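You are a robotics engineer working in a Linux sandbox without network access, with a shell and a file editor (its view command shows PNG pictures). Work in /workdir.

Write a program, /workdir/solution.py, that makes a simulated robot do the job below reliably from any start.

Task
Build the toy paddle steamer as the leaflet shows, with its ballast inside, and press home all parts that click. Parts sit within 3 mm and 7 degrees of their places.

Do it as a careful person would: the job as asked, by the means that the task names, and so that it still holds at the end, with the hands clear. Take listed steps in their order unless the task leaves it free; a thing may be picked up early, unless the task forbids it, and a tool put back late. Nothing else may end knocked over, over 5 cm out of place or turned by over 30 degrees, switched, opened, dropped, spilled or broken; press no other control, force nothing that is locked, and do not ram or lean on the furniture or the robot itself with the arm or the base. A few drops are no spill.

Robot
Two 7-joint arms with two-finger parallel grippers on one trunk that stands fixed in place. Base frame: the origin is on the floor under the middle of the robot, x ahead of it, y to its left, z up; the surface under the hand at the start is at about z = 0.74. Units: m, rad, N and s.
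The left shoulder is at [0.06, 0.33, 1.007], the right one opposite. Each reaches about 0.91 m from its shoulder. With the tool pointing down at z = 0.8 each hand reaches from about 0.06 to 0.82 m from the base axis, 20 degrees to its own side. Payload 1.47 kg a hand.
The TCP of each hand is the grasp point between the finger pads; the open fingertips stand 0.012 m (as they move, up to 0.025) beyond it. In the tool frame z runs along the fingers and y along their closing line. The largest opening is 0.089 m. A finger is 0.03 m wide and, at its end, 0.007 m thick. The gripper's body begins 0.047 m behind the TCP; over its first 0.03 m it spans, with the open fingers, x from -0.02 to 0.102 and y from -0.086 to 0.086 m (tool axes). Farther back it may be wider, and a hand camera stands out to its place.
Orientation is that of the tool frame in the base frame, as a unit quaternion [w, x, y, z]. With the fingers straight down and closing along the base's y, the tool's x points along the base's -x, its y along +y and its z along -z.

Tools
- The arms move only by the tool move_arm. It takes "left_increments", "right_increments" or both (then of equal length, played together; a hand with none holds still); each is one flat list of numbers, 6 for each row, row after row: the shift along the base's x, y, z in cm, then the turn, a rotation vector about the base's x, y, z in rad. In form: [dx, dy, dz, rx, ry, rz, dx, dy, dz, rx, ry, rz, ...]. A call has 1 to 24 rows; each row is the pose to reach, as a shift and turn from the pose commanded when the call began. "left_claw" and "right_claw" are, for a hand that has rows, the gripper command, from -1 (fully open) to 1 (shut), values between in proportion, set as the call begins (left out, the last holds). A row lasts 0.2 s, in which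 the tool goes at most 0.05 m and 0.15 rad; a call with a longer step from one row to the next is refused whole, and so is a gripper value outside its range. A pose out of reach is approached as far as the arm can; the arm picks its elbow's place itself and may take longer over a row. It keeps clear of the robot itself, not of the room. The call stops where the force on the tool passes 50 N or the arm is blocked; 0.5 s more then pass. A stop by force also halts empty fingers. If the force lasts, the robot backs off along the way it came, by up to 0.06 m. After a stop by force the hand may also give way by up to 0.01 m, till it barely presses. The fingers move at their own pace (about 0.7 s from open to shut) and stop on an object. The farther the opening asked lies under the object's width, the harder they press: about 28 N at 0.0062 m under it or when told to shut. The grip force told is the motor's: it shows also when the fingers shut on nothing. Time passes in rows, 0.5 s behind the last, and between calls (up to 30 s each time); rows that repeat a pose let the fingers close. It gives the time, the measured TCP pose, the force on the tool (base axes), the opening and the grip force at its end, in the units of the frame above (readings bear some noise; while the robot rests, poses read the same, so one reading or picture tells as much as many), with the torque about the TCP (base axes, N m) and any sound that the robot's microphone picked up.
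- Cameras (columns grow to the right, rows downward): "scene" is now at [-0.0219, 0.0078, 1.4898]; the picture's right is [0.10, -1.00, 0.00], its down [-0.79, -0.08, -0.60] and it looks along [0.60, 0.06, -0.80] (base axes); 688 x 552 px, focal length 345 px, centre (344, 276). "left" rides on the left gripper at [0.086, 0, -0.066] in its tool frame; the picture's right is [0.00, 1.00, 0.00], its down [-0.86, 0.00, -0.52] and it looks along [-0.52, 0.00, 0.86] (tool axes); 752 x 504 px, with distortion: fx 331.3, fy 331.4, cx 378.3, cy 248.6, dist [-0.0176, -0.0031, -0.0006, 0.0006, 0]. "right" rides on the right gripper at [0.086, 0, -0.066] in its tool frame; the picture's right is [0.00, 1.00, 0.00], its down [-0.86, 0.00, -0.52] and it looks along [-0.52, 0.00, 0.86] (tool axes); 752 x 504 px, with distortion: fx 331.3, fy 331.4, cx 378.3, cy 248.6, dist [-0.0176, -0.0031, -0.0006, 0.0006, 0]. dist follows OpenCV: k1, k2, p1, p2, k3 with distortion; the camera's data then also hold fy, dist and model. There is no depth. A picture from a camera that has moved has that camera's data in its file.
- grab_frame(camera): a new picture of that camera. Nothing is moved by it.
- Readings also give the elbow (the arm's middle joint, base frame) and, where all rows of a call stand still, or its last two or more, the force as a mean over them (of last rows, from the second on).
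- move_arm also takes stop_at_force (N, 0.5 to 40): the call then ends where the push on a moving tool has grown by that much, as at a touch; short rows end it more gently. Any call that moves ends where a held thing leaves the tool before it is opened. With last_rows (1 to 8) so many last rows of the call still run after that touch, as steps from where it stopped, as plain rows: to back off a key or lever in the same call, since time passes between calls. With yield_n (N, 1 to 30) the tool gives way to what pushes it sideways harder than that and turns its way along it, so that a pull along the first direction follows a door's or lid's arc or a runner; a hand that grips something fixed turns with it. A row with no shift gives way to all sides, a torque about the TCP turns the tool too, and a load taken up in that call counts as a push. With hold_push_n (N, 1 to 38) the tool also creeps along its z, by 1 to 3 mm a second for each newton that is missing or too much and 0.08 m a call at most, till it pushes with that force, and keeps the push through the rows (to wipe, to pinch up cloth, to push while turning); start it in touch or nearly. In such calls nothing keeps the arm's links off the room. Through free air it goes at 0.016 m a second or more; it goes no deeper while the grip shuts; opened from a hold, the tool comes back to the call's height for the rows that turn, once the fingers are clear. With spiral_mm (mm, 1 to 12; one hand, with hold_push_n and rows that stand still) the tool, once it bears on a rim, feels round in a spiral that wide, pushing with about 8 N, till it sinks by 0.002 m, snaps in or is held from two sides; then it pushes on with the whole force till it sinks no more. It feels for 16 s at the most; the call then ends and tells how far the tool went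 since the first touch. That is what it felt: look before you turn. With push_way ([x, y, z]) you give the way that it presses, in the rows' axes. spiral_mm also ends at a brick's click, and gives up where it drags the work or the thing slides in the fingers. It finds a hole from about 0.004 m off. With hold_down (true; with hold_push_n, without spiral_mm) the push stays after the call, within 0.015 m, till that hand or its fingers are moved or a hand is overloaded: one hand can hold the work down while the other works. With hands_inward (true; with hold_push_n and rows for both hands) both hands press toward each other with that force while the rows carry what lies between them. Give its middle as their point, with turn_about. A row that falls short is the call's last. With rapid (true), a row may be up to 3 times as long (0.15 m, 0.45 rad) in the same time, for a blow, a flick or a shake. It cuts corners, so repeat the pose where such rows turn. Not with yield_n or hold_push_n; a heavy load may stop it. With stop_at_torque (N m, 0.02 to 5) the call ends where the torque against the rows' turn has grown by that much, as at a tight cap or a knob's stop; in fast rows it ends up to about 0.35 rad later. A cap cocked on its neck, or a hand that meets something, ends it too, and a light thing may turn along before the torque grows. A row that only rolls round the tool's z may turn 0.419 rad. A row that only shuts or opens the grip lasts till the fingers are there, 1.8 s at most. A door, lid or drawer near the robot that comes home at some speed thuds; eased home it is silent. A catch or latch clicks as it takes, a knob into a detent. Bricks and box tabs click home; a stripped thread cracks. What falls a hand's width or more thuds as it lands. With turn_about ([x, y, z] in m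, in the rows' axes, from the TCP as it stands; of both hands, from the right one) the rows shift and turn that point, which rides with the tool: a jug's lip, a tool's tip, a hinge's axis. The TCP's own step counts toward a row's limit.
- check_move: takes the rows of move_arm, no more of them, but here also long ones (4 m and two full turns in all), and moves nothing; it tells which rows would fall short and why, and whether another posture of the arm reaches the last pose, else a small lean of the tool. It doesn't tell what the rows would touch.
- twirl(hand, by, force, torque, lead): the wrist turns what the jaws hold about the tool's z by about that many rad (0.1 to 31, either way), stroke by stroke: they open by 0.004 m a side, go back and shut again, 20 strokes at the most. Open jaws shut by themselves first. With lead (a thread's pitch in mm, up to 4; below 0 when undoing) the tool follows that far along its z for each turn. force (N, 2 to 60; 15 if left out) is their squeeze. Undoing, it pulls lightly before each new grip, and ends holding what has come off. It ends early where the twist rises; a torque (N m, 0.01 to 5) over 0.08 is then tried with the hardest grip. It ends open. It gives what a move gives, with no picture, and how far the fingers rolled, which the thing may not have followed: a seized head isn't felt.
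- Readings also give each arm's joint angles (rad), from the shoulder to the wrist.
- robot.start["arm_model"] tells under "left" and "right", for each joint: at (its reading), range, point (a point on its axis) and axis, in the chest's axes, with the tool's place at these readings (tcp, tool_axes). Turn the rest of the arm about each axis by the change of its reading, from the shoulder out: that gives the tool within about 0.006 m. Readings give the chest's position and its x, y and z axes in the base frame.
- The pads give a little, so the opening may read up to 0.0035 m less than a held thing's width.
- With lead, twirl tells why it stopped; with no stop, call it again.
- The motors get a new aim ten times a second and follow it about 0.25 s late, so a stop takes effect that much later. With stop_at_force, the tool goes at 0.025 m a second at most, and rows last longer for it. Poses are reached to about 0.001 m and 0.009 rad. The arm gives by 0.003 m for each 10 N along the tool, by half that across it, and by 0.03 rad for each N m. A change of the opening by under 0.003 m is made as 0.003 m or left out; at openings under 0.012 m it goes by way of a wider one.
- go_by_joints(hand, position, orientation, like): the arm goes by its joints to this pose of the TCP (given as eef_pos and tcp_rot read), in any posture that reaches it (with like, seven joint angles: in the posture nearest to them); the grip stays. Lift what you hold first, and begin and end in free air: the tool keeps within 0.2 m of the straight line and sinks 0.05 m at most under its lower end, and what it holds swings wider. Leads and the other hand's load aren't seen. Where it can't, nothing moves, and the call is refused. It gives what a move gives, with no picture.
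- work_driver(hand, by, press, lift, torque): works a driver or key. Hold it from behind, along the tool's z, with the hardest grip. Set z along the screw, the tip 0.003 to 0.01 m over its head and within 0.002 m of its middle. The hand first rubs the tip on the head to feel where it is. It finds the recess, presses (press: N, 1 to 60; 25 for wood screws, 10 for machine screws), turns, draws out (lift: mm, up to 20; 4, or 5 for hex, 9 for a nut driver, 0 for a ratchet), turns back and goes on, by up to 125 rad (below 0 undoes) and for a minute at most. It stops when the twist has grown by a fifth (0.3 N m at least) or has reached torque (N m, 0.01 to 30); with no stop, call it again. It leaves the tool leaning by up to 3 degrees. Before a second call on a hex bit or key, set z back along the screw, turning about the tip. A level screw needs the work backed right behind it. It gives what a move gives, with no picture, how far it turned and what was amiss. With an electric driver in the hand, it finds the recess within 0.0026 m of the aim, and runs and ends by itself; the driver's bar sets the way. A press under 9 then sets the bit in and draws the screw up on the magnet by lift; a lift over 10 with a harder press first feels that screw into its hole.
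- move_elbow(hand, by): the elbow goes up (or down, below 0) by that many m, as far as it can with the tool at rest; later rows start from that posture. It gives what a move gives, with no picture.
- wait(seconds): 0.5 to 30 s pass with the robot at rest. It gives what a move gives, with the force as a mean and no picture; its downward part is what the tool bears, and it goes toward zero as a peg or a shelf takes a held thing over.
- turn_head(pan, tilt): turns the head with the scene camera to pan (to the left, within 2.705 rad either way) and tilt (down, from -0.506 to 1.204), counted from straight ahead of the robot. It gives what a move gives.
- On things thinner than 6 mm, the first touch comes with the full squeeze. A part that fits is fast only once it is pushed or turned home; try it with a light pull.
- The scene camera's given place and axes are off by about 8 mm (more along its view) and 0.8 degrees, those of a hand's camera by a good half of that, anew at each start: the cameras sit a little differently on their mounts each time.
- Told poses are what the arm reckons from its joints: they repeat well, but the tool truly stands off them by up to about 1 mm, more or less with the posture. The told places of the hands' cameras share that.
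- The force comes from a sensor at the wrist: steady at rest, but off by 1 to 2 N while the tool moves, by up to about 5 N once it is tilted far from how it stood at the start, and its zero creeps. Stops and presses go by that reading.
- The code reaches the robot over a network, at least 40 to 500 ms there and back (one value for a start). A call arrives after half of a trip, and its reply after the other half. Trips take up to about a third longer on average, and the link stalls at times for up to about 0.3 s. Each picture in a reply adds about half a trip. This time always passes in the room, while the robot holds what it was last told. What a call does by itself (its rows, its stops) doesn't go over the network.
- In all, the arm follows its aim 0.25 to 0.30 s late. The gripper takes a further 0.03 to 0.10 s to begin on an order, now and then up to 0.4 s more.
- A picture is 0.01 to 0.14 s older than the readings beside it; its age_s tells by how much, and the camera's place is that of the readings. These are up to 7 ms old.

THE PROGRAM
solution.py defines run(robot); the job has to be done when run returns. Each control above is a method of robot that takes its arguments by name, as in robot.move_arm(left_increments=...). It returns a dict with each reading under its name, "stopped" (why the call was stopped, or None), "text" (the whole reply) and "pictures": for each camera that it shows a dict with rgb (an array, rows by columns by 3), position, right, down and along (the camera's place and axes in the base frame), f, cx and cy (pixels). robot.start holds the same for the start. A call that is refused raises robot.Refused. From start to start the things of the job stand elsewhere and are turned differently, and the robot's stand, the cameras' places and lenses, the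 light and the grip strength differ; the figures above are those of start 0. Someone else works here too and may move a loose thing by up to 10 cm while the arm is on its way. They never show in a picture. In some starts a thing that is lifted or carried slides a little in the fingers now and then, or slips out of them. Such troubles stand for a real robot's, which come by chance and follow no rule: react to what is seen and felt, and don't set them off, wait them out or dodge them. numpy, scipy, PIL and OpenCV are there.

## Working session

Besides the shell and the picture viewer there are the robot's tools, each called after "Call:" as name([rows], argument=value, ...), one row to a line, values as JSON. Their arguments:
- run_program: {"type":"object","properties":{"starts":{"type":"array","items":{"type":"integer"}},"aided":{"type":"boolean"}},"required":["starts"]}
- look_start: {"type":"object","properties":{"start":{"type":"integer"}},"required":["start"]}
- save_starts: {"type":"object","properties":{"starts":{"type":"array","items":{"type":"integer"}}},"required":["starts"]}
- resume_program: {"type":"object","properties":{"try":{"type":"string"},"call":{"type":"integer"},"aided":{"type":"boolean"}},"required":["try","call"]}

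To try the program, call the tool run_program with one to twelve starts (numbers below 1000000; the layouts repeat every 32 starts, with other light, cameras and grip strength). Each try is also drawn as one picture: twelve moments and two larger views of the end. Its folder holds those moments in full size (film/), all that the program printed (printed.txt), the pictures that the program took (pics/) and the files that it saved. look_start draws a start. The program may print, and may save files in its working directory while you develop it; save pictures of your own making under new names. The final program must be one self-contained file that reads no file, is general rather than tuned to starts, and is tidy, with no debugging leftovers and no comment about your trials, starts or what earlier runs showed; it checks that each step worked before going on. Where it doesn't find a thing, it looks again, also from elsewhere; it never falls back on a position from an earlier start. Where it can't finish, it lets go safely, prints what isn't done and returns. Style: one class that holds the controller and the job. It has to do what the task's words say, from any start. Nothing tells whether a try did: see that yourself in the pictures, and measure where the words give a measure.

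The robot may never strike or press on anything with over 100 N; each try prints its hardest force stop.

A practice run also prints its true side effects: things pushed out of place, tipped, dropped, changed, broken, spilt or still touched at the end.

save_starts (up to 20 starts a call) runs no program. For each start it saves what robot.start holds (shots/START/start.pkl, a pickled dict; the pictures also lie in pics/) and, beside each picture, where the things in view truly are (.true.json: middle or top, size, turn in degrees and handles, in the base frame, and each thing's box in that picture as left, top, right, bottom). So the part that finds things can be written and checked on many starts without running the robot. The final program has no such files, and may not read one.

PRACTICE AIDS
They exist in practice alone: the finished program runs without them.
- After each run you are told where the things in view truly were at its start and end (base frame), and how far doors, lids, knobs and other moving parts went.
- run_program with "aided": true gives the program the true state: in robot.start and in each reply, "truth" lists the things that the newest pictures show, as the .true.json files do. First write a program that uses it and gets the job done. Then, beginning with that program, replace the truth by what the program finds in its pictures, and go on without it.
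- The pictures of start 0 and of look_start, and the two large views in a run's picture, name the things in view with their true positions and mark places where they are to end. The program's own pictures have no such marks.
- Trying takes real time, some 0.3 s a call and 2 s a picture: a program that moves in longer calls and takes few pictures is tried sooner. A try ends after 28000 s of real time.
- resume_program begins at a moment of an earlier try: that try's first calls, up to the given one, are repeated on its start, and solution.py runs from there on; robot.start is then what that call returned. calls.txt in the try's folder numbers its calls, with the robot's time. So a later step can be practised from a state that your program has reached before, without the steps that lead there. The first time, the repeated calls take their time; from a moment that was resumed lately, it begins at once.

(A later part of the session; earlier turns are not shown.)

```bash
cd /workdir; sed -n 1,380p src/h_job.py
```

```text
# ---------------------------------------------------------------- the job

def joint(name, kind, base, place, overlap, press=None):
    """A part's seat: where it is on its base, and how far the two overlap there. For a part that clicks, press
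    tells where the fingertips bear on it: their height, how far forward, their opening and their turn."""
    return Record(name=name, kind=kind, base=base, seat=shift(*place), overlap=overlap, press=press)


# The leaflet's steps after the hull, in their order.
STEPS = [
    [joint("ballast", "ballast", "hull", (-16, 0, 3), 7)],
    [joint("paddle wheel", "wheel", "hull", (-140, 0, 29.7), 13)],
    [joint("main deck", "deck", "hull", (0, 0, 28.3), 7, (22, -18, 20, 0))],
    [joint("long cabin", "cabin", "main deck", (-46.2, 0, 10.2), 12, (30, 0, 44, 0.52))],
    [joint("sun deck", "sun deck", "long cabin", (0, 0, 22.2), 8, (12, 0, 26, 0))],
    [joint("aft funnel", "funnel", "sun deck", (-37, 0, 12), 12, (46, 0, 0, 0)),
     joint("fore funnel", "funnel", "sun deck", (-8, 0, 12), 12, (46, 0, 0, 0))],
    [joint("aft band", "band", "aft funnel", (0, 0, 26.1), 20),
     joint("fore band", "band", "fore funnel", (0, 0, 26.1), 20)],
    [joint("wheelhouse", "wheelhouse", "sun deck", (31, 0, 12), 8, (26, 0, 24, 0.45))],
    [joint("roof", "roof", "wheelhouse", (0, 0, 20), 6, (15, 0, 0, 0))],
    [joint("life ring", "ring", "main deck", (75.8, 0, 10), 16)],
    [joint("port barrel", "barrel", "main deck", (36, 18, 10), 9, (22, 0, 0, 0)),
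     joint("starboard barrel", "barrel", "main deck", (36, -18, 10), 9, (22, 0, 0, 0))],
    [joint("mast", "mast", "main deck", (75.8, 0, 10.5), 15.5)],
    [joint("mast lamp", "lamp", "mast", (0, 0, 63.7), 10.3, (18, 0, 0, 0))],
]
JOINTS = sum(STEPS, [])
# Views of the table for the left hand, mirrored for the right: x, y, distance, lean, roll.
SURVEY = [(420, 420, 330, 0.1, 0), (690, 440, 320, 0.55, 0), (720, 120, 320, 0.62, 0),
          (600, 40, 300, 0.25, 1.6), (450, 80, 330, 0.1, 0), (600, 40, 300, 0.3, -1.6)]
SECOND_SURVEY = [(450, 380, 280, 0.1, 1.2), (680, 380, 280, 0.5, -1.0), (760, 150, 260, 0.7, 0.6), (480, 130, 280, 0.1, -1.2)]
CAMERA_SPREAD = (5, 5, 5, 0.007, 0.007, 0.007, 0.006, 1.5, 1.5, 0.001)
EASY_REACH = 700
LIGHT_PUSH, ENTERING_PUSH, PUSH_IN_GRIP, PUSH_BY_TIPS = 6, 9, 25, 47
MOST_CARRIES, MOST_PRESSES, MOST_SETBACKS = 8, 4, 6


def home(hand):
    place = np.array([480, 470 * SIDES[hand], 1030])
    return tool_pose(place, heading(place - shoulder(hand)))


def nearer_hand(point):
    return min(SIDES, key=lambda hand: norm(point - shoulder(hand)))


def steps_between(start, end, length, turn=0.13):
    step = offset(end, start)
    count = int(max(norm(step[:3]) / length, norm(step[3:]) / turn)) + 1
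    return [nudged(start, step * k / count) for k in range(1, count + 1)]


def rows_along(poses):
    """The path through the poses in rows that the arm takes at an even pace."""
    fine = [poses[0]] + [pose for start, end in zip(poses, poses[1:]) for pose in steps_between(start, end, 4, 0.015)]
    steps = np.array([offset(end, start) for start, end in zip(fine, fine[1:])])
    laps = np.cumsum(np.maximum(norm(steps[:, :3], axis=1) / 32, norm(steps[:, 3:], axis=1) / 0.12)).astype(int)
    return [fine[i + 1] for i in np.flatnonzero(np.diff(laps))] + [poses[-1]]


@cache
def finger_shape(opening):
    return shape(finger_pieces(opening))


def seat_poses(kind, seat):
    """All the poses in which a part is right in its seat."""
    rolls = rad([0, 15, -15, 30, -30]) if kind == "wheel" else [0]
    return [pose @ spin(EY, roll) for pose in likenesses(kind, seat) for roll in rolls]


def best_fit(kind, pose, views, others, guesses):
    """Fits a part from several guesses: an origin, a step from the pose in its axes, a spread and a doubt.
    Gives the fit that agrees best, less its doubt."""
    found = []
    for origin, step, spread, doubt in guesses:
        part = new_thing(kind, origin @ nudged(np.eye(4), np.array(step, float)) @ inv(origin) @ pose)
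        reaches = (6, 4, 3, 2, 1.5, 1.5) if doubt else (4, 3, 2, 1.5, 1.5)
        part.score = agreement(fit(views, [freedom([part], origin, spread)], others, reaches))
        found.append((part.score - doubt, part))
    return max(found, key=lambda entry: entry[0])[1]


class Shipwright:
    """Works the robot and builds the boat. A step that goes wrong raises RuntimeError and is begun afresh."""

    def __init__(self, robot):
        self.robot, self.clicked = robot, False
        self.note(robot.start)
        self.aim = dict(self.tool)
        self.errors = {hand: np.zeros(10) for hand in SIDES}
        self.table, self.fixtures, self.loose, self.boat = None, [], [], {}
        self.stocked, self.adrift, self.fast, self.presses = False, False, set(), Counter()
        self.held, self.focus, self.venture, self.shunned = None, None, None, []

    # ------------------------------------------------------------ moving

    def note(self, reply):
        self.reply = reply
        self.tool = {hand: frame(1000 * np.array(reply[f"{hand}_eef_pos"]),
                                 Rotation.from_quat(np.roll(reply[f"{hand}_tcp_rot"], -1)).as_matrix())
                     for hand in SIDES}
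        self.opening = {hand: 1000 * reply[f"{hand}_opening"] for hand in SIDES}
        self.force = {hand: np.array(reply[f"{hand}_force"]) for hand in SIDES}
        self.touched = bool(reply.get("stopped")) and "held thing" not in reply["stopped"]
        self.clicked |= any(sound in str(reply.get("heard")) for sound in ("snap", "click"))

    def follow(self, hand, poses, opening=None, pressing=False, **options):
        """Sends the tool through the poses, one a row. Tells whether it got to the last."""
        if opening is not None:
            options[f"{hand}_claw"] = float(np.clip(1 - 2 * opening / FULL_OPENING, -1, 1))
        for first in range(0, len(poses), 21):
            batch = poses[first:first + 21]
            rows = np.array([offset(pose, self.aim[hand]) for pose in batch]) * (0.1, 0.1, 0.1, 1, 1, 1)
            self.note(self.robot.move_arm(**{f"{hand}_increments": rows.ravel().tolist()}, **options))
            miss = offset(self.tool[hand], batch[-1])
            astray = self.reply["stopped"] or not pressing and (norm(miss[:3]) > 2 or norm(miss[3:]) > 0.03)
            if astray or "now the measured" in self.reply["text"]:
                self.aim[hand] = self.tool[hand]
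            else:
                self.aim[hand] = nudged(batch[-1], 0.25 * miss * (not pressing))
            self.check_hold()
            if astray:
                return False
        return True

    def check_hold(self):
        held = self.held
        if held and self.opening[held.hand] < held.grip.width - 4.5:
            self.focus = apply(self.tool[held.hand] @ held.in_tool, held.part.shape.middle)
            self.held, self.venture = None, None
            self.give_up_on(held.part, f"the {held.part.kind} has slipped out of the fingers")

    def slide(self, hand, target, pace=30.0, **options):
        """Goes straight to the target, pace mm a row, unless it touches something. Tells whether it got there."""
        for _ in range(3):
            arrived = self.follow(hand, steps_between(self.aim[hand], target, pace), **options)
            if arrived or self.touched:
                break
        return arrived

    def grip(self, hand, opening):
        if self.held or abs(self.opening[hand] - opening) > 1:
            self.follow(hand, [self.aim[hand]] * 2, opening)

    def things(self, *without):
        """All that is known on the table. With the hull goes what it carries."""
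        afloat = any(other is self.boat.get("hull") for other in without if other)
        return [thing for thing in (*self.fixtures, *self.loose, *(() if afloat else self.boat.values()))
                if not any(thing is other for other in without)]

    def forget(self, part):
        self.loose = [other for other in self.loose if other is not part]

    def bulk(self, hand):
        """Points on the hand and on what it holds, in the tool's frame."""
        load = [apply(self.held.in_tool, part_points(self.held.part.kind))] if self.held else []
        return np.vstack([finger_points(2 * round(self.opening[hand] / 2)), BODY_POINTS, *load])

    def ground(self):
        return terrain(self.things(self.held and self.held.part))

    def pass_over(self, hand, target):
        """Goes toward the target, over everything that is in the way; a load is kept low. Tells whether it got there."""
        path = np.array(route(hand, self.aim[hand], target))
        points = np.concatenate([placed(path, self.bulk(hand)), links(hand, path)], 1)
        least = path[:, 2, 3].copy()
        if self.held:
            least[1:-1] = 0
        room = headroom(np.maximum(self.ground().coarse, TABLE + 16), points)
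        needed = np.maximum(least, maximum_filter(path[:, 2, 3] + 16 - room, 3))
        heights = np.minimum(np.maximum.accumulate(needed), np.maximum.accumulate(needed[::-1])[::-1])
        high = [shift(z=height - pose[2, 3]) @ pose for height, pose in zip(heights, path)]
        return self.follow(hand, rows_along([path[0], high[0]]) + rows_along(high) + rows_along([high[-1], target]))

    def travel(self, hand, target):
        """Goes to the target; if the arm gets into a posture that does not reach it, by way of its rest."""
        for attempt in range(4):
            if self.pass_over(hand, target):
                return
            if self.touched:
                break
            if attempt == 1:
                self.rest(hand)
        raise RuntimeError(f"the {hand} arm did not get where it was sent")

    def rest(self, hand):
        """Takes the hand out of the way and sets its elbow upright."""
        target = home(hand)
        for _ in range(3):
            if norm(offset(self.tool[hand], target)) > 30:
                self.pass_over(hand, target)
        if norm(offset(self.tool[hand], target)) > 150:
            raise RuntimeError(f"the {hand} arm does not come back")
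        joints = posture(hand, target).joints
        if abs(self.reply[f"{hand}_joint angles"] - joints).max() > 0.25:
            turn = np.roll(Rotation.from_matrix(target[:3, :3]).as_quat(), 1)
            self.note(self.robot.go_by_joints(hand=hand, position=(target[:3, 3] / 1000).tolist(),
                                              orientation=turn.tolist(), like=joints.tolist()))
            self.aim[hand] = self.tool[hand]
            self.check_hold()

    def rest_both(self):
        for hand in sorted(SIDES, key=lambda hand: self.tool[hand][2, 3]):
            self.rest(hand)

    # ------------------------------------------------------------ looking

    def look(self, hand):
        picture = self.robot.grab_frame(camera=hand)["pictures"][hand]
        fingers = Record(shape=finger_shape(round(self.opening[hand])), pose=self.tool[hand])
        view = new_view(picture, self.errors[hand], [fingers])
        view.hand, view.tool = hand, self.tool[hand]
        return view

    def survey(self, plan):
        views = []
        for hand, side in SIDES.items():
            self.rest_both()
            self.grip(hand, FULL_OPENING)
            for x, y, distance, lean, roll in plan:
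                self.travel(hand, viewing_pose(hand, np.array([x, side * y, TABLE]), distance, lean, side * roll))
                views.append(self.look(hand))
        return views

    def viewpoints(self, hand, point, distance, rolls):
        """Poses from which the hand's camera looks at the point, and what each costs; the first rolls are the best."""
        choices = list(product((0, 30, 60, 100), np.arange(0, 0.9, 0.1), rolls))
        poses = np.array([viewing_pose(hand, point, distance + more, lean, roll) for more, lean, roll in choices])
        cost = awkwardness(hand, shift(z=-15) @ poses, FULL_OPENING, 0, terrain(self.things(), self.table))
        return poses, cost + [0.03 * more + 0.3 * lean + abs(roll - rolls[0]) for more, lean, roll in choices]

    def look_from(self, hand, poses, costs):
        """A picture from the best of the poses, if any is within reach."""
        if costs.min() == np.inf:
            return []
        self.grip(hand, FULL_OPENING)
        self.travel(hand, poses[costs.argmin()])
        return [self.look(hand)]

    def look_round(self, point, distance, hand=None, sides=(1, 0, -1)):
        """Pictures of the point from several sides."""
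        hand = hand or nearer_hand(point)
        self.rest_both()
        return sum((self.look_from(hand, *self.viewpoints(hand, point, distance, (1.3 * side, 0.7 * side)))
                    for side in sides), [])

    def calibrate(self, views, things, reaches):
        """Fits the things and the cameras' errors to the views together."""
        cameras = {hand: freedom([view for view in views if view.hand == hand], None, CAMERA_SPREAD) for hand in SIDES}
        for hand, camera in cameras.items():
            camera.step = self.errors[hand]
        fit(views, [play(thing) for thing in things], things, reaches, cameras.values())
        self.errors = {hand: camera.step for hand, camera in cameras.items()}

    def missing(self):
        counts = {kind: KINDS[kind].count - sum(thing.kind == kind for thing in self.things()) for kind in KINDS}
        return {kind: count for kind, count in counts.items() if count > 0}

    def take_stock(self):
        """Finds the table, the leaflet and all parts, and learns how the cameras sit."""
        views, hulls, self.loose = [], [], []
        for plan in (SURVEY, SECOND_SURVEY):
            if not hulls:
                views += self.survey(plan)
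                self.table, leaflet = find_table(views)
                reddest = sorted(views, key=lambda view: -tinted(view, "red").sum())[:5]
                hulls = distinct(sum((find("hull", [view], self.table, [leaflet], 1, 0.35) for view in reddest), []))
        if not hulls:
            raise RuntimeError("the hull is not to be seen")
        hull = max(hulls, key=lambda hull: hull.evidence)
        self.fixtures, self.boat["hull"], hull.aboard = [leaflet], hull, np.eye(4)
        self.calibrate(views, [hull], (16, 16, 12, 9, 6, 4, 2.5))
        self.spot(views)
        self.calibrate(views, [hull, *self.loose], (8, 6, 4, 4, 2.5, 1.5))
        for hand in SIDES:
            views += self.look_round(middle_of(hull), 160, hand, (1, -1))
        self.calibrate(views, [hull, *self.loose], (8, 6, 4, 2.5, 2.5, 1.5, 1.5, 1.5))
        self.table, self.fixtures[0] = find_table(views)
        self.loose = []
        self.spot(views)
        self.stocked = True
        self.search(views)

    def tell_ends(self, part, views):
        """Settles which end of the part is its foot, by its marks."""
        evidence = mark_evidence(part, views, self.things(part))
        part.doubtful = abs(evidence) < 0.15
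        if evidence < -0.05 * part.pose[2, 2]:
            part.pose = plainest(part.kind, turned_over(part))

    def look_at_marks(self, part):
        hand, facing = nearer_hand(middle_of(part)), (part.pose @ MARKS[part.kind][0][0])[:3, 2]
        self.rest_both()
        poses, costs = self.viewpoints(hand, middle_of(part), 170, (0, 0.5, -0.5, 1, -1, 1.5, -1.5))
        views = self.look_from(hand, poses, costs - 10 * abs(poses[:, :3, :3] @ CAMERA_WAY @ facing))
        if (self.refit(part, views) or 0) > 0.45:
            self.tell_ends(part, views)
        part.doubtful = False

    def admit(self, part, views):
        """Adds a part that was found to the loose ones."""
        if part.kind in MARKS:
            self.tell_ends(part, views)
        if in_holder(part.kind, part.pose):
            self.fixtures[1:] = [new_thing("holder", shift(*part.pose[:2, 3], TABLE))]
        self.loose.append(part)

    def spot(self, views):
        """Adds the missing parts that the views show on the table, unless they seem to rest in an unusual way."""
        self.fixtures[1:] = []
        for kind, count in self.missing().items():
            for part in find(kind, views, self.table, self.things(), count):
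                if rest_of(part) == KINDS[kind].rests[0]:
                    self.admit(part, views)

    def refit(self, part, views):
        """Fits a part that should still be where it was. Gives how well it does, or None if the views hardly show it."""
        seen = new_thing(part.kind, part.pose, perched=part.perched)
        views, others = nearest_views(views, middle_of(part), 3), self.things(part)
        matches = fit(views, [play(seen, 3, 0.5)], others, (9, 6, 4, 2.5, 1.5, 1.5))
        if edge_count(matches) < 0.05 * len(part.shape.core):
            return None
        rate(seen, matches, views, others)
        if seen.score > 0.45:
            part.pose, part.score = seen.pose if part.perched else settled(part.kind, seen.pose), seen.score
        return seen.score

    def fit_boat(self, views, centre):
        """Fits the boat as a whole. Gives how well it agrees with the views, or None if they hardly show it."""
        hull, fits = self.boat["hull"], []
        level = shift(*hull.pose[:2, 3], TABLE) @ spin(EZ, heading(hull.pose[:3, 0]))
        for forward in (0, 6, -6):
            seen = [new_thing(part.kind, level @ shift(forward) @ part.aboard) for part in self.boat.values()]
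            whole = freedom([part for part in seen if part.kind != "wheel"], shift(*centre), (5, 5, 0.7, 0.003, 0.003, 0.05))
            matches = fit(views, [whole], seen + self.things(hull, self.held and self.held.part), (12, 8, 5, 3, 2, 1.5))
            if edge_count(matches) < 60:
                break
            fits.append((agreement(matches), seen[0].pose))
            if agreement(matches) > 0.7:
                break
        score, pose = max(fits, key=lambda entry: entry[0], default=(None, None))
        if fits and score > 0.45:
            self.moor_at(pose)
        return score

    def moor_at(self, pose):
        """Notes that the hull, with all it carries, is at this pose."""
        for part in self.boat.values():
            part.pose = pose @ part.aboard

    def recognise(self, views):
        """Brings what is known of the table into line with the views."""
        hull = self.boat["hull"]
        score = self.fit_boat(views, middle_of(hull))
        if score is None and self.adrift or score is not None and score < 0.68:
            body = shape(sum((moved(part.aboard, part.shape.pieces) for part in self.boat.values() if part.kind != "wheel"), []))
            fits = [(score or 0, hull.pose)]
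            for found in find("hull", views, self.table, self.fixtures, 1, 0.3, body):
                self.moor_at(found.pose)
                fits.append((self.fit_boat(views, middle_of(hull)) or 0, hull.pose))
            score, pose = max(fits, key=lambda entry: entry[0])
            self.moor_at(pose)
        self.adrift = self.adrift if score is None else score < 0.45
        for part in self.loose:
            near = [view for view in views if norm(view.pose[:3, 3] - middle_of(part)) < 450]
            if (score := self.refit(part, near)) is not None and score < 0.35:
                self.forget(part)

    def examine(self, kind, point):
        """Looks closely at a point where a missing part may be."""
        views, known = self.look_round(point, 190 + SHAPES[kind].extent / 2), self.things()
        found = [part for part in locate(kind, point[:2], views, known) if fits_among(part, known)]
        if len(views) > 1 and not any(part.score > 0.78 for part in found):
            found += [part for part in locate_perched(kind, point, views, known) if fits_among(part, known)]
        for part in distinct(found)[:1]:
            if part.score > 0.45:
```

```bash
cd /workdir; sed -n 381,740p src/h_job.py
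```

```text
                self.admit(part, views)

    def search(self, views):
        """Looks for what is missing: closely where the views hint at it, then over the whole table."""
        tried = []
        for plan in (SURVEY, SECOND_SURVEY, None):
            for kind, count in {} if self.adrift else self.missing().items():
                points = [middle_of(part) for part in find(kind, views, self.table, self.things(), count, 0.55)]
                for point in points + glimpses(kind, views, self.table, self.things(), 3):
                    if kind in self.missing() and all(other != kind or norm(point - place) > 15 for other, place in tried):
                        tried.append((kind, point))
                        self.examine(kind, point)
            if plan and (self.adrift or self.missing()):
                views = self.survey(plan)
                self.recognise(views)
        if self.adrift:
            raise RuntimeError("the boat is not to be seen")

    def sits(self, step, views):
        """Whether the views show the part in its seat."""
        part = self.boat[step.name]
        self.fit_boat(views, part.pose[:3, 3])
        origin, free = frame(middle_of(part), part.pose[:3, :3]), part.kind == "wheel"
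        guesses = [(origin, (0, 0, 0, 0, phase, 0), (0.5, 0.5, 0.7, 0.015, 0.1 if free else 0.015, 0.015), 0)
                   for phase in (rad(np.arange(-30, 30, 10)) if free else (0,))]
        guesses += [(origin, (x, y, z, 0, 0, 0), (2, 2, 2, 0.08, 0.3 if free else 0.08, 0.05), 0.12)
                    for x, y, z in product((-1.5, 1.5), (-1.5, 1.5), (3, 7))]
        seen = best_fit(part.kind, part.pose, views, self.things(part), guesses)
        axis = 1 if free else 2
        return (seen.score > 0.4 and norm(middle_of(seen) - middle_of(part)) < 2.5
                and seen.pose[:3, axis] @ part.pose[:3, axis] > np.cos(rad(6))
                and mark_evidence(seen, views, self.things(part)) > -0.2)

    def verify(self, step):
        """Looks closely whether a part is in its seat. If it is not, it counts as missing."""
        self.focus = middle_of(self.boat[step.name])
        if not self.sits(step, self.look_round(self.focus, 170)):
            del self.boat[step.name], self.presses[step.name]
            raise RuntimeError(f"the {step.name} is not in its seat")

    # ------------------------------------------------------------ handling

    def pick(self, way):
        """Takes the part up. Tells whether it did: one that turns out to lie the other way round needs a new plan."""
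        hand, grip, part = way.hand, way.grip, way.part
        self.focus, self.venture = middle_of(part), part.pose @ way.likeness @ grip.tool
        rise = (part.pose @ way.likeness)[:3, :3] @ grip.rise
        self.rest_both()
        self.grip(hand, grip.width + 2 * grip.gap)
        self.travel(hand, shift(*50 * rise) @ self.venture)
        view = self.look(hand)
        score = self.fit_boat([view], middle_of(part)) if part.kind == "hull" else self.refit(part, [view])
        if (score or 0) < 0.45:
            self.give_up_on(part, f"the {part.kind} is not where it was")
        if mark_evidence(part, [view], self.things(part)) < -0.15:
            self.tell_ends(part, [view])
            return False
        grasp = part.pose @ way.likeness @ grip.tool
        top = min((apply(part.pose, part.shape.corners) @ rise).max(), grasp[:3, 3] @ rise + 15)
        tips = (apply(grasp, finger_points(2 * round(self.opening[hand] / 2))) @ rise).min()
        self.slide(hand, shift(*max(0, top + 8 - tips) * rise) @ grasp)
        if not self.slide(hand, grasp, 3, stop_at_force=6) and norm(offset(self.tool[hand], grasp)) > 2:
            self.give_up_on(part, f"the fingers met something over the {part.kind}")
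        self.grip(hand, 0)
        if not -4 < self.opening[hand] - grip.width < 2:
            self.give_up_on(part, f"the fingers missed the {part.kind}")
        ideal = inv(grip.tool)
        in_tool = nudged(ideal, offset(inv(self.tool[hand]) @ part.pose @ way.likeness, ideal) * (1, 0, 1, 0, 1, 0))
        haven = (way.goal, way.rest) if part.perched else (part.pose @ way.likeness, rest_of(part))
        self.held = Record(hand=hand, part=part, grip=grip, in_tool=in_tool, down=-grasp[2, :3], haven=haven)
        self.slide(hand, shift(z=20) @ self.aim[hand], 5)
        return True

    def give_up_on(self, part, reason):
        """Ends the step, and has the part looked for anew."""
        self.forget(part)
        self.adrift = part.kind == "hull"
        raise RuntimeError(reason)

    def fit_held(self, views):
        """Finds how the part lies in the fingers, where it may have slid downward or, less likely, swung."""
        held = self.held
        riding = [Record(**vars(view)) for view in views]
        for view in riding:
            view.pose, view.screens = inv(view.tool) @ view.pose, [Record(shape=view.screens[0].shape, pose=np.eye(4))]
        pads = shift(z=tip_depth(held.grip.width) - 6)
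        downs = np.linspace(*(np.arctan2(down[0], down[2]) for down in (held.down, -self.tool[held.hand][2, :3])), 3)
        guesses = [(pads, np.zeros(6), (0.7, 0.5, 0.5, 0.006, 0.012, 0.006), 0)]
        guesses += [(pads @ spin(EY, down), (0, 0, z, 0, 0, 0), (0.6, 0.5, 2, 0.006, 0.012, 0.006), 0.08)
                    for down, z in product(np.unique(downs.round(1)), (2, 4, 6, 9, 12))]
        guesses += [(pads, (0, 0, z, 0, swing, 0), (1, 0.5, 1.5, 0.006, 0.1, 0.006), 0.22)
                    for z, swing in product((0, 4), (0, -0.12, 0.12, -0.25, 0.25))]
        held.in_tool = best_fit(held.part.kind, held.in_tool, riding, [], guesses).pose
        for view in views:
            view.screens.append(new_thing(held.part.kind, view.tool @ held.in_tool))

    def release(self):
        """Opens the fingers a little and lifts them clear."""
        held, self.held = self.held, None
        self.grip(held.hand, held.grip.width + 2 * held.grip.leaving_gap)
        self.slide(held.hand, shift(z=45) @ self.aim[held.hand], 8)

    def set_down(self, goal, rest):
        held = self.held
        hand, part = held.hand, held.part
        self.focus, self.venture = apply(goal, part.shape.middle), goal @ held.grip.tool
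        self.travel(hand, shift(z=20) @ goal @ inv(held.in_tool))
        self.fit_held([self.look(hand)])
        target = goal @ inv(held.in_tool)
        self.slide(hand, shift(z=15 if in_holder(part.kind, goal) else 7) @ target)
        self.slide(hand, shift(z=-3) @ target, 0.8, stop_at_force=3)
        part.pose, part.perched = released(part.kind, goal, rest), False
        if part.kind == "hull":
            self.moor_at(part.pose)
        self.release()

    def drag(self, part):
        """Draws a part that cannot be gripped into the open, with the shut fingertips on top of it."""
        others = self.things(part)
        way = plan_drag(part, terrain(others, self.table, self.shunned), room_left(self.table, others))
        self.focus = middle_of(part)
        if way:
            hand, self.venture = way.hand, way.pose
            self.rest_both()
            self.grip(hand, 0)
            self.travel(hand, shift(z=20) @ way.pose)
            self.slide(hand, shift(z=4) @ way.pose)
            self.slide(hand, shift(z=-4) @ way.pose, 0.8, stop_at_force=2)
            self.slide(hand, shift(*way.move - EZ) @ self.tool[hand], 3, stop_at_force=12)
            self.slide(hand, shift(z=40) @ self.aim[hand], 4)
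        self.give_up_on(part, f"the {part.kind} cannot be gripped where it lies")

    def sight(self, step, in_base):
        """Looks at the held part and at its seat from both sides. Gives the tool's pose that seats it."""
        held, base = self.held, self.boat[step.base]
        hand, ground, views = held.hand, self.ground(), []
        target = shift(z=step.overlap + 12) @ base.pose @ in_base @ inv(held.in_tool)
        reach = np.ptp(apply(held.in_tool, held.part.shape.corners)[:, 1]) / 2 + 14
        for side in (1, -1):
            pose = within_reach(hand, shift(*(side * reach * unit(target[:3, 1] * (1, 1, 0)))) @ target)
            lift = max(0, 16 - headroom(ground.coarse, placed(pose, self.bulk(hand)))[0])
            self.travel(hand, within_reach(hand, shift(z=lift) @ pose))
            views.append(self.look(hand))
        self.fit_held(views)
        if (self.fit_boat(views, base.pose[:3, 3]) or 0) < 0.45:
            self.adrift = True
            raise RuntimeError("the boat is not where it was")
        near = new_thing(base.kind, base.pose)
        fit(views, [freedom([near], near.pose, (0.4, 0.4, 0.3, 0.002, 0.002, 0.005))], self.things(held.part, base)
            if base.kind != "hull" else [], (2.5, 1.5, 1.5))
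        return near.pose @ in_base @ inv(held.in_tool)

    def probe(self, mouth):
        """Tries light touches round the pose at which the held part meets its seat, till the part enters.
        Gives the shift at which it did, or none."""
        for aside in np.r_[[np.zeros(3)], 0.8 * circle(6), 1.5 * circle(8)]:
            self.slide(self.held.hand, shift(*aside) @ shift(z=1) @ mouth)
            if self.slide(self.held.hand, shift(*aside) @ shift(z=-5) @ mouth, 0.5, stop_at_force=2.5):
                return shift(*aside)
        return np.eye(4)

    def work_in(self, level):
        """Gets a held part that has caught on the way down to this level of the tool: by a light push that gives
        to the sides, or else by feeling round for the seat."""
        hand = self.held.hand
        for spiral in (False, True):
            if spiral and not self.clicked and self.tool[hand][2, 3] > level:
                self.follow(hand, [self.aim[hand]] * 2, hold_push_n=10, spiral_mm=3, push_way=[0, 0, -1])
                self.aim[hand] = self.tool[hand]
                self.slide(hand, shift(z=-4) @ self.tool[hand], 1, stop_at_force=2)
            if not self.clicked and self.tool[hand][2, 3] > level:
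                self.push(hand, ENTERING_PUSH, level)

    def insert(self, step, in_base):
        """Lowers the held part into its seat. Gives the tool's pose with the part home."""
        hand, free = self.held.hand, step.kind == "wheel"
        for attempt in range(3):
            target = self.sight(step, in_base)
            self.travel(hand, shift(z=step.overlap + 4) @ target)
            self.aim[hand] = self.tool[hand]
            self.slide(hand, shift(z=step.overlap + 3) @ target)
            # The ring is so low that a firm push on its rim would swing it in the fingers.
            gentle = step.kind == "ring" and attempt < 2
            if gentle:
                target = self.probe(shift(z=step.overlap) @ target) @ target
            if not gentle or not self.touched:
                self.slide(hand, shift(z=0.5 if free else -2.5) @ target, 1.2, stop_at_force=4)
            if not free and not gentle:
                self.work_in(target[2, 3] + 2.4)
            if self.clicked or self.tool[hand][2, 3] - target[2, 3] < 3.5:
                return target
            self.slide(hand, shift(z=step.overlap + 4) @ self.aim[hand], 4)
        raise RuntimeError(f"the {step.name} does not go into its seat")

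    def push(self, hand, force, lowest):
        """Pushes straight down, harder step by step, till the part clicks, and eases off again."""
        zero, felt = self.force[hand], np.zeros(3)
        for _ in range(20):
            if self.clicked or felt[2] > force or self.tool[hand][2, 3] < lowest:
                break
            deeper = shift(*0.3 * felt[:2], -min(3.5, 0.5 + (force - felt[2]) / 2)) @ self.aim[hand]
            if not self.follow(hand, [deeper] * 2, pressing=True) and self.touched:
                break
            felt = self.force[hand] - zero
        self.slide(hand, self.tool[hand], 8)

    def press(self, step):
        """Presses a part home with the fingertips."""
        part, (height, forward, opening, turn) = self.boat[step.name], step.press
        self.presses[step.name] += 1
        tips = shift(forward, 0, height + tip_depth(opening)) @ spin(EX, PI)
        poses = np.array([likeness @ tips @ spin(EZ, angle) for likeness in likenesses(part.kind, part.pose)
                          for angle in (turn, -turn, PI + turn, PI - turn)])
        ground = terrain(self.things(), self.table, self.shunned)
        costs = {hand: awkwardness(hand, shift(z=1.5) @ poses, opening, 0, ground)
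                 + norm(poses - self.tool[hand], axis=(1, 2)) / 500 for hand in SIDES}
        hand = min(SIDES, key=lambda hand: costs[hand].min())
        if costs[hand].min() == np.inf:
            raise RuntimeError(f"there is no way to press the {step.name}")
        self.focus, self.venture, self.clicked = middle_of(part), poses[costs[hand].argmin()], False
        on_part = inv(part.pose) @ self.venture
        self.rest(next(other for other in SIDES if other != hand))
        self.travel(hand, shift(z=35) @ self.venture)
        self.grip(hand, opening)
        if not self.sits(step, [self.look(hand)]):
            self.verify(step)
            self.rest_both()
            self.grip(hand, opening)
        target = part.pose @ on_part
        self.travel(hand, shift(z=8) @ target)
        self.slide(hand, shift(z=-2) @ target, 1.2, stop_at_force=4)
        self.push(hand, PUSH_BY_TIPS, target[2, 3] - 3)
        self.slide(hand, shift(z=35) @ self.aim[hand], 8)
        if not self.clicked:
            raise RuntimeError(f"the {step.name} does not click")
        self.fast.add(step.name)

    def seat(self, step, goal):
        held, base = self.held, self.boat[step.base]
        hand, part = held.hand, held.part
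        self.focus, self.venture, self.clicked = goal[:3, 3], goal @ held.grip.tool, False
        target = self.insert(step, inv(base.pose) @ goal)
        if step.kind != "wheel":
            self.push(hand, PUSH_IN_GRIP if step.press else LIGHT_PUSH, target[2, 3] - 2)
        self.forget(part)
        part.pose, part.aboard, self.boat[step.name] = base.pose @ step.seat, base.aboard @ step.seat, part
        if step.press and self.clicked:
            self.fast.add(step.name)
        self.release()
        if not step.press and not self.sits(step, [self.look(hand)]):
            self.verify(step)

    # ------------------------------------------------------------ the steps

    def plan(self, choices):
        """The easiest way to bring a loose part nearer to one of these seats."""
        ways = []
        for step, part in product(choices, self.loose):
            if part.kind == step.kind:
                seats, others = seat_poses(step.kind, self.boat[step.base].pose @ step.seat), self.things(part)
                way = plan_carry(part, seats, terrain(others, self.table, self.shunned), room_left(self.table, others))
                if way:
                    way.step = step
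                    ways.append(way)
        return min(ways, key=lambda way: way.cost, default=None)

    def fetch_boat(self):
        """Brings the boat nearer if an end of it is hard to reach, while it is low enough to be gripped."""
        hull = self.boat["hull"]
        if remoteness(hull.pose) > EASY_REACH and "long cabin" not in self.boat:
            others = self.things(hull)
            ground = terrain(others, self.table, self.shunned)
            way = easiest_carry(hull, [berths(hull, room_left(self.table, others))], ground)
            if way and self.pick(way):
                self.set_down(way.goal, UPRIGHT)

    def advance(self, choices):
        """Takes a part to one of these seats, or to a place where it can be gripped better."""
        self.fetch_boat()
        parts = [part for part in self.loose if part.kind == choices[0].kind]
        if not parts:
            raise RuntimeError(f"the {choices[0].name} is not to be seen")
        for part in parts:
            if part.doubtful:
                self.look_at_marks(part)
        way = self.plan(choices)
        if not way:
            self.drag(parts[0])
        if self.pick(way):
            self.seat(way.step, way.goal) if way.rest == SEATED else self.set_down(way.goal, way.rest)

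    def unpressed(self):
        return [step for step in JOINTS if step.press and step.name in self.boat and step.name not in self.fast]

    def work(self):
        """Does the leaflet's steps that are left, and at the end looks at the parts that only lie in their seats."""
        for choices in STEPS:
            for _ in range(MOST_CARRIES):
                for step in self.unpressed():
                    if self.presses[step.name] < MOST_PRESSES:
                        self.press(step)
                left = [step for step in choices if step.name not in self.boat]
                if not left:
                    break
                self.advance(left)
            else:
                raise RuntimeError(f"the {left[0].name} takes too many new grips")
        views = self.look_round(apply(self.boat["hull"].pose, (-25, 0, 60)), 230)
        for step in JOINTS:
            if not step.press and step.kind not in ("ballast", "mast") and not self.sits(step, views):
                self.verify(step)

    def let_go(self):
        """Sets down what is held, to be looked at anew, and takes the hands away."""
        if held := self.held:
            self.slide(held.hand, shift(z=25) @ self.aim[held.hand], 5)
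            self.set_down(*held.haven)
            self.forget(held.part)
        for hand in SIDES:
            if self.tool[hand][2, 3] < TABLE + 180:
                self.grip(hand, min(FULL_OPENING, self.opening[hand] + 6))
                self.slide(hand, shift(z=50) @ self.aim[hand], 8)
        self.rest_both()

    def recover(self):
        """Looks afresh round the place of a mishap, and finds again whatever has moved."""
        views = self.look_round(np.r_[self.focus[:2], TABLE + 20], 260) if self.focus is not None else []
        self.recognise(views)
        self.search(views)

    def build(self):
        setbacks, most_built = 0, 0
        while setbacks < MOST_SETBACKS:
            try:
                self.let_go()
                self.recover() if self.stocked else self.take_stock()
                self.work()
                break
            except (RuntimeError, self.robot.Refused) as trouble:
                print(f"Setback: {trouble}.")
                self.shunned, self.venture = self.shunned + [self.venture] * (self.venture is not None), None
                built = len(self.boat) + len(self.fast)
                setbacks, most_built = 1 if built > most_built else setbacks + 1, max(built, most_built)
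        for _ in range(3):
            try:
                self.let_go()
                break
            except (RuntimeError, self.robot.Refused) as trouble:
                print(f"While letting go: {trouble}.")
        undone = [f"the {step.name} is not fitted" for step in JOINTS if step.name not in self.boat]
        undone += [f"the {step.name} is not pressed home" for step in self.unpressed()]
        print("Not done: " + "; ".join(undone) + "." if undone else "The paddle steamer is built.")


def run(robot):
    Shipwright(robot).build()
```

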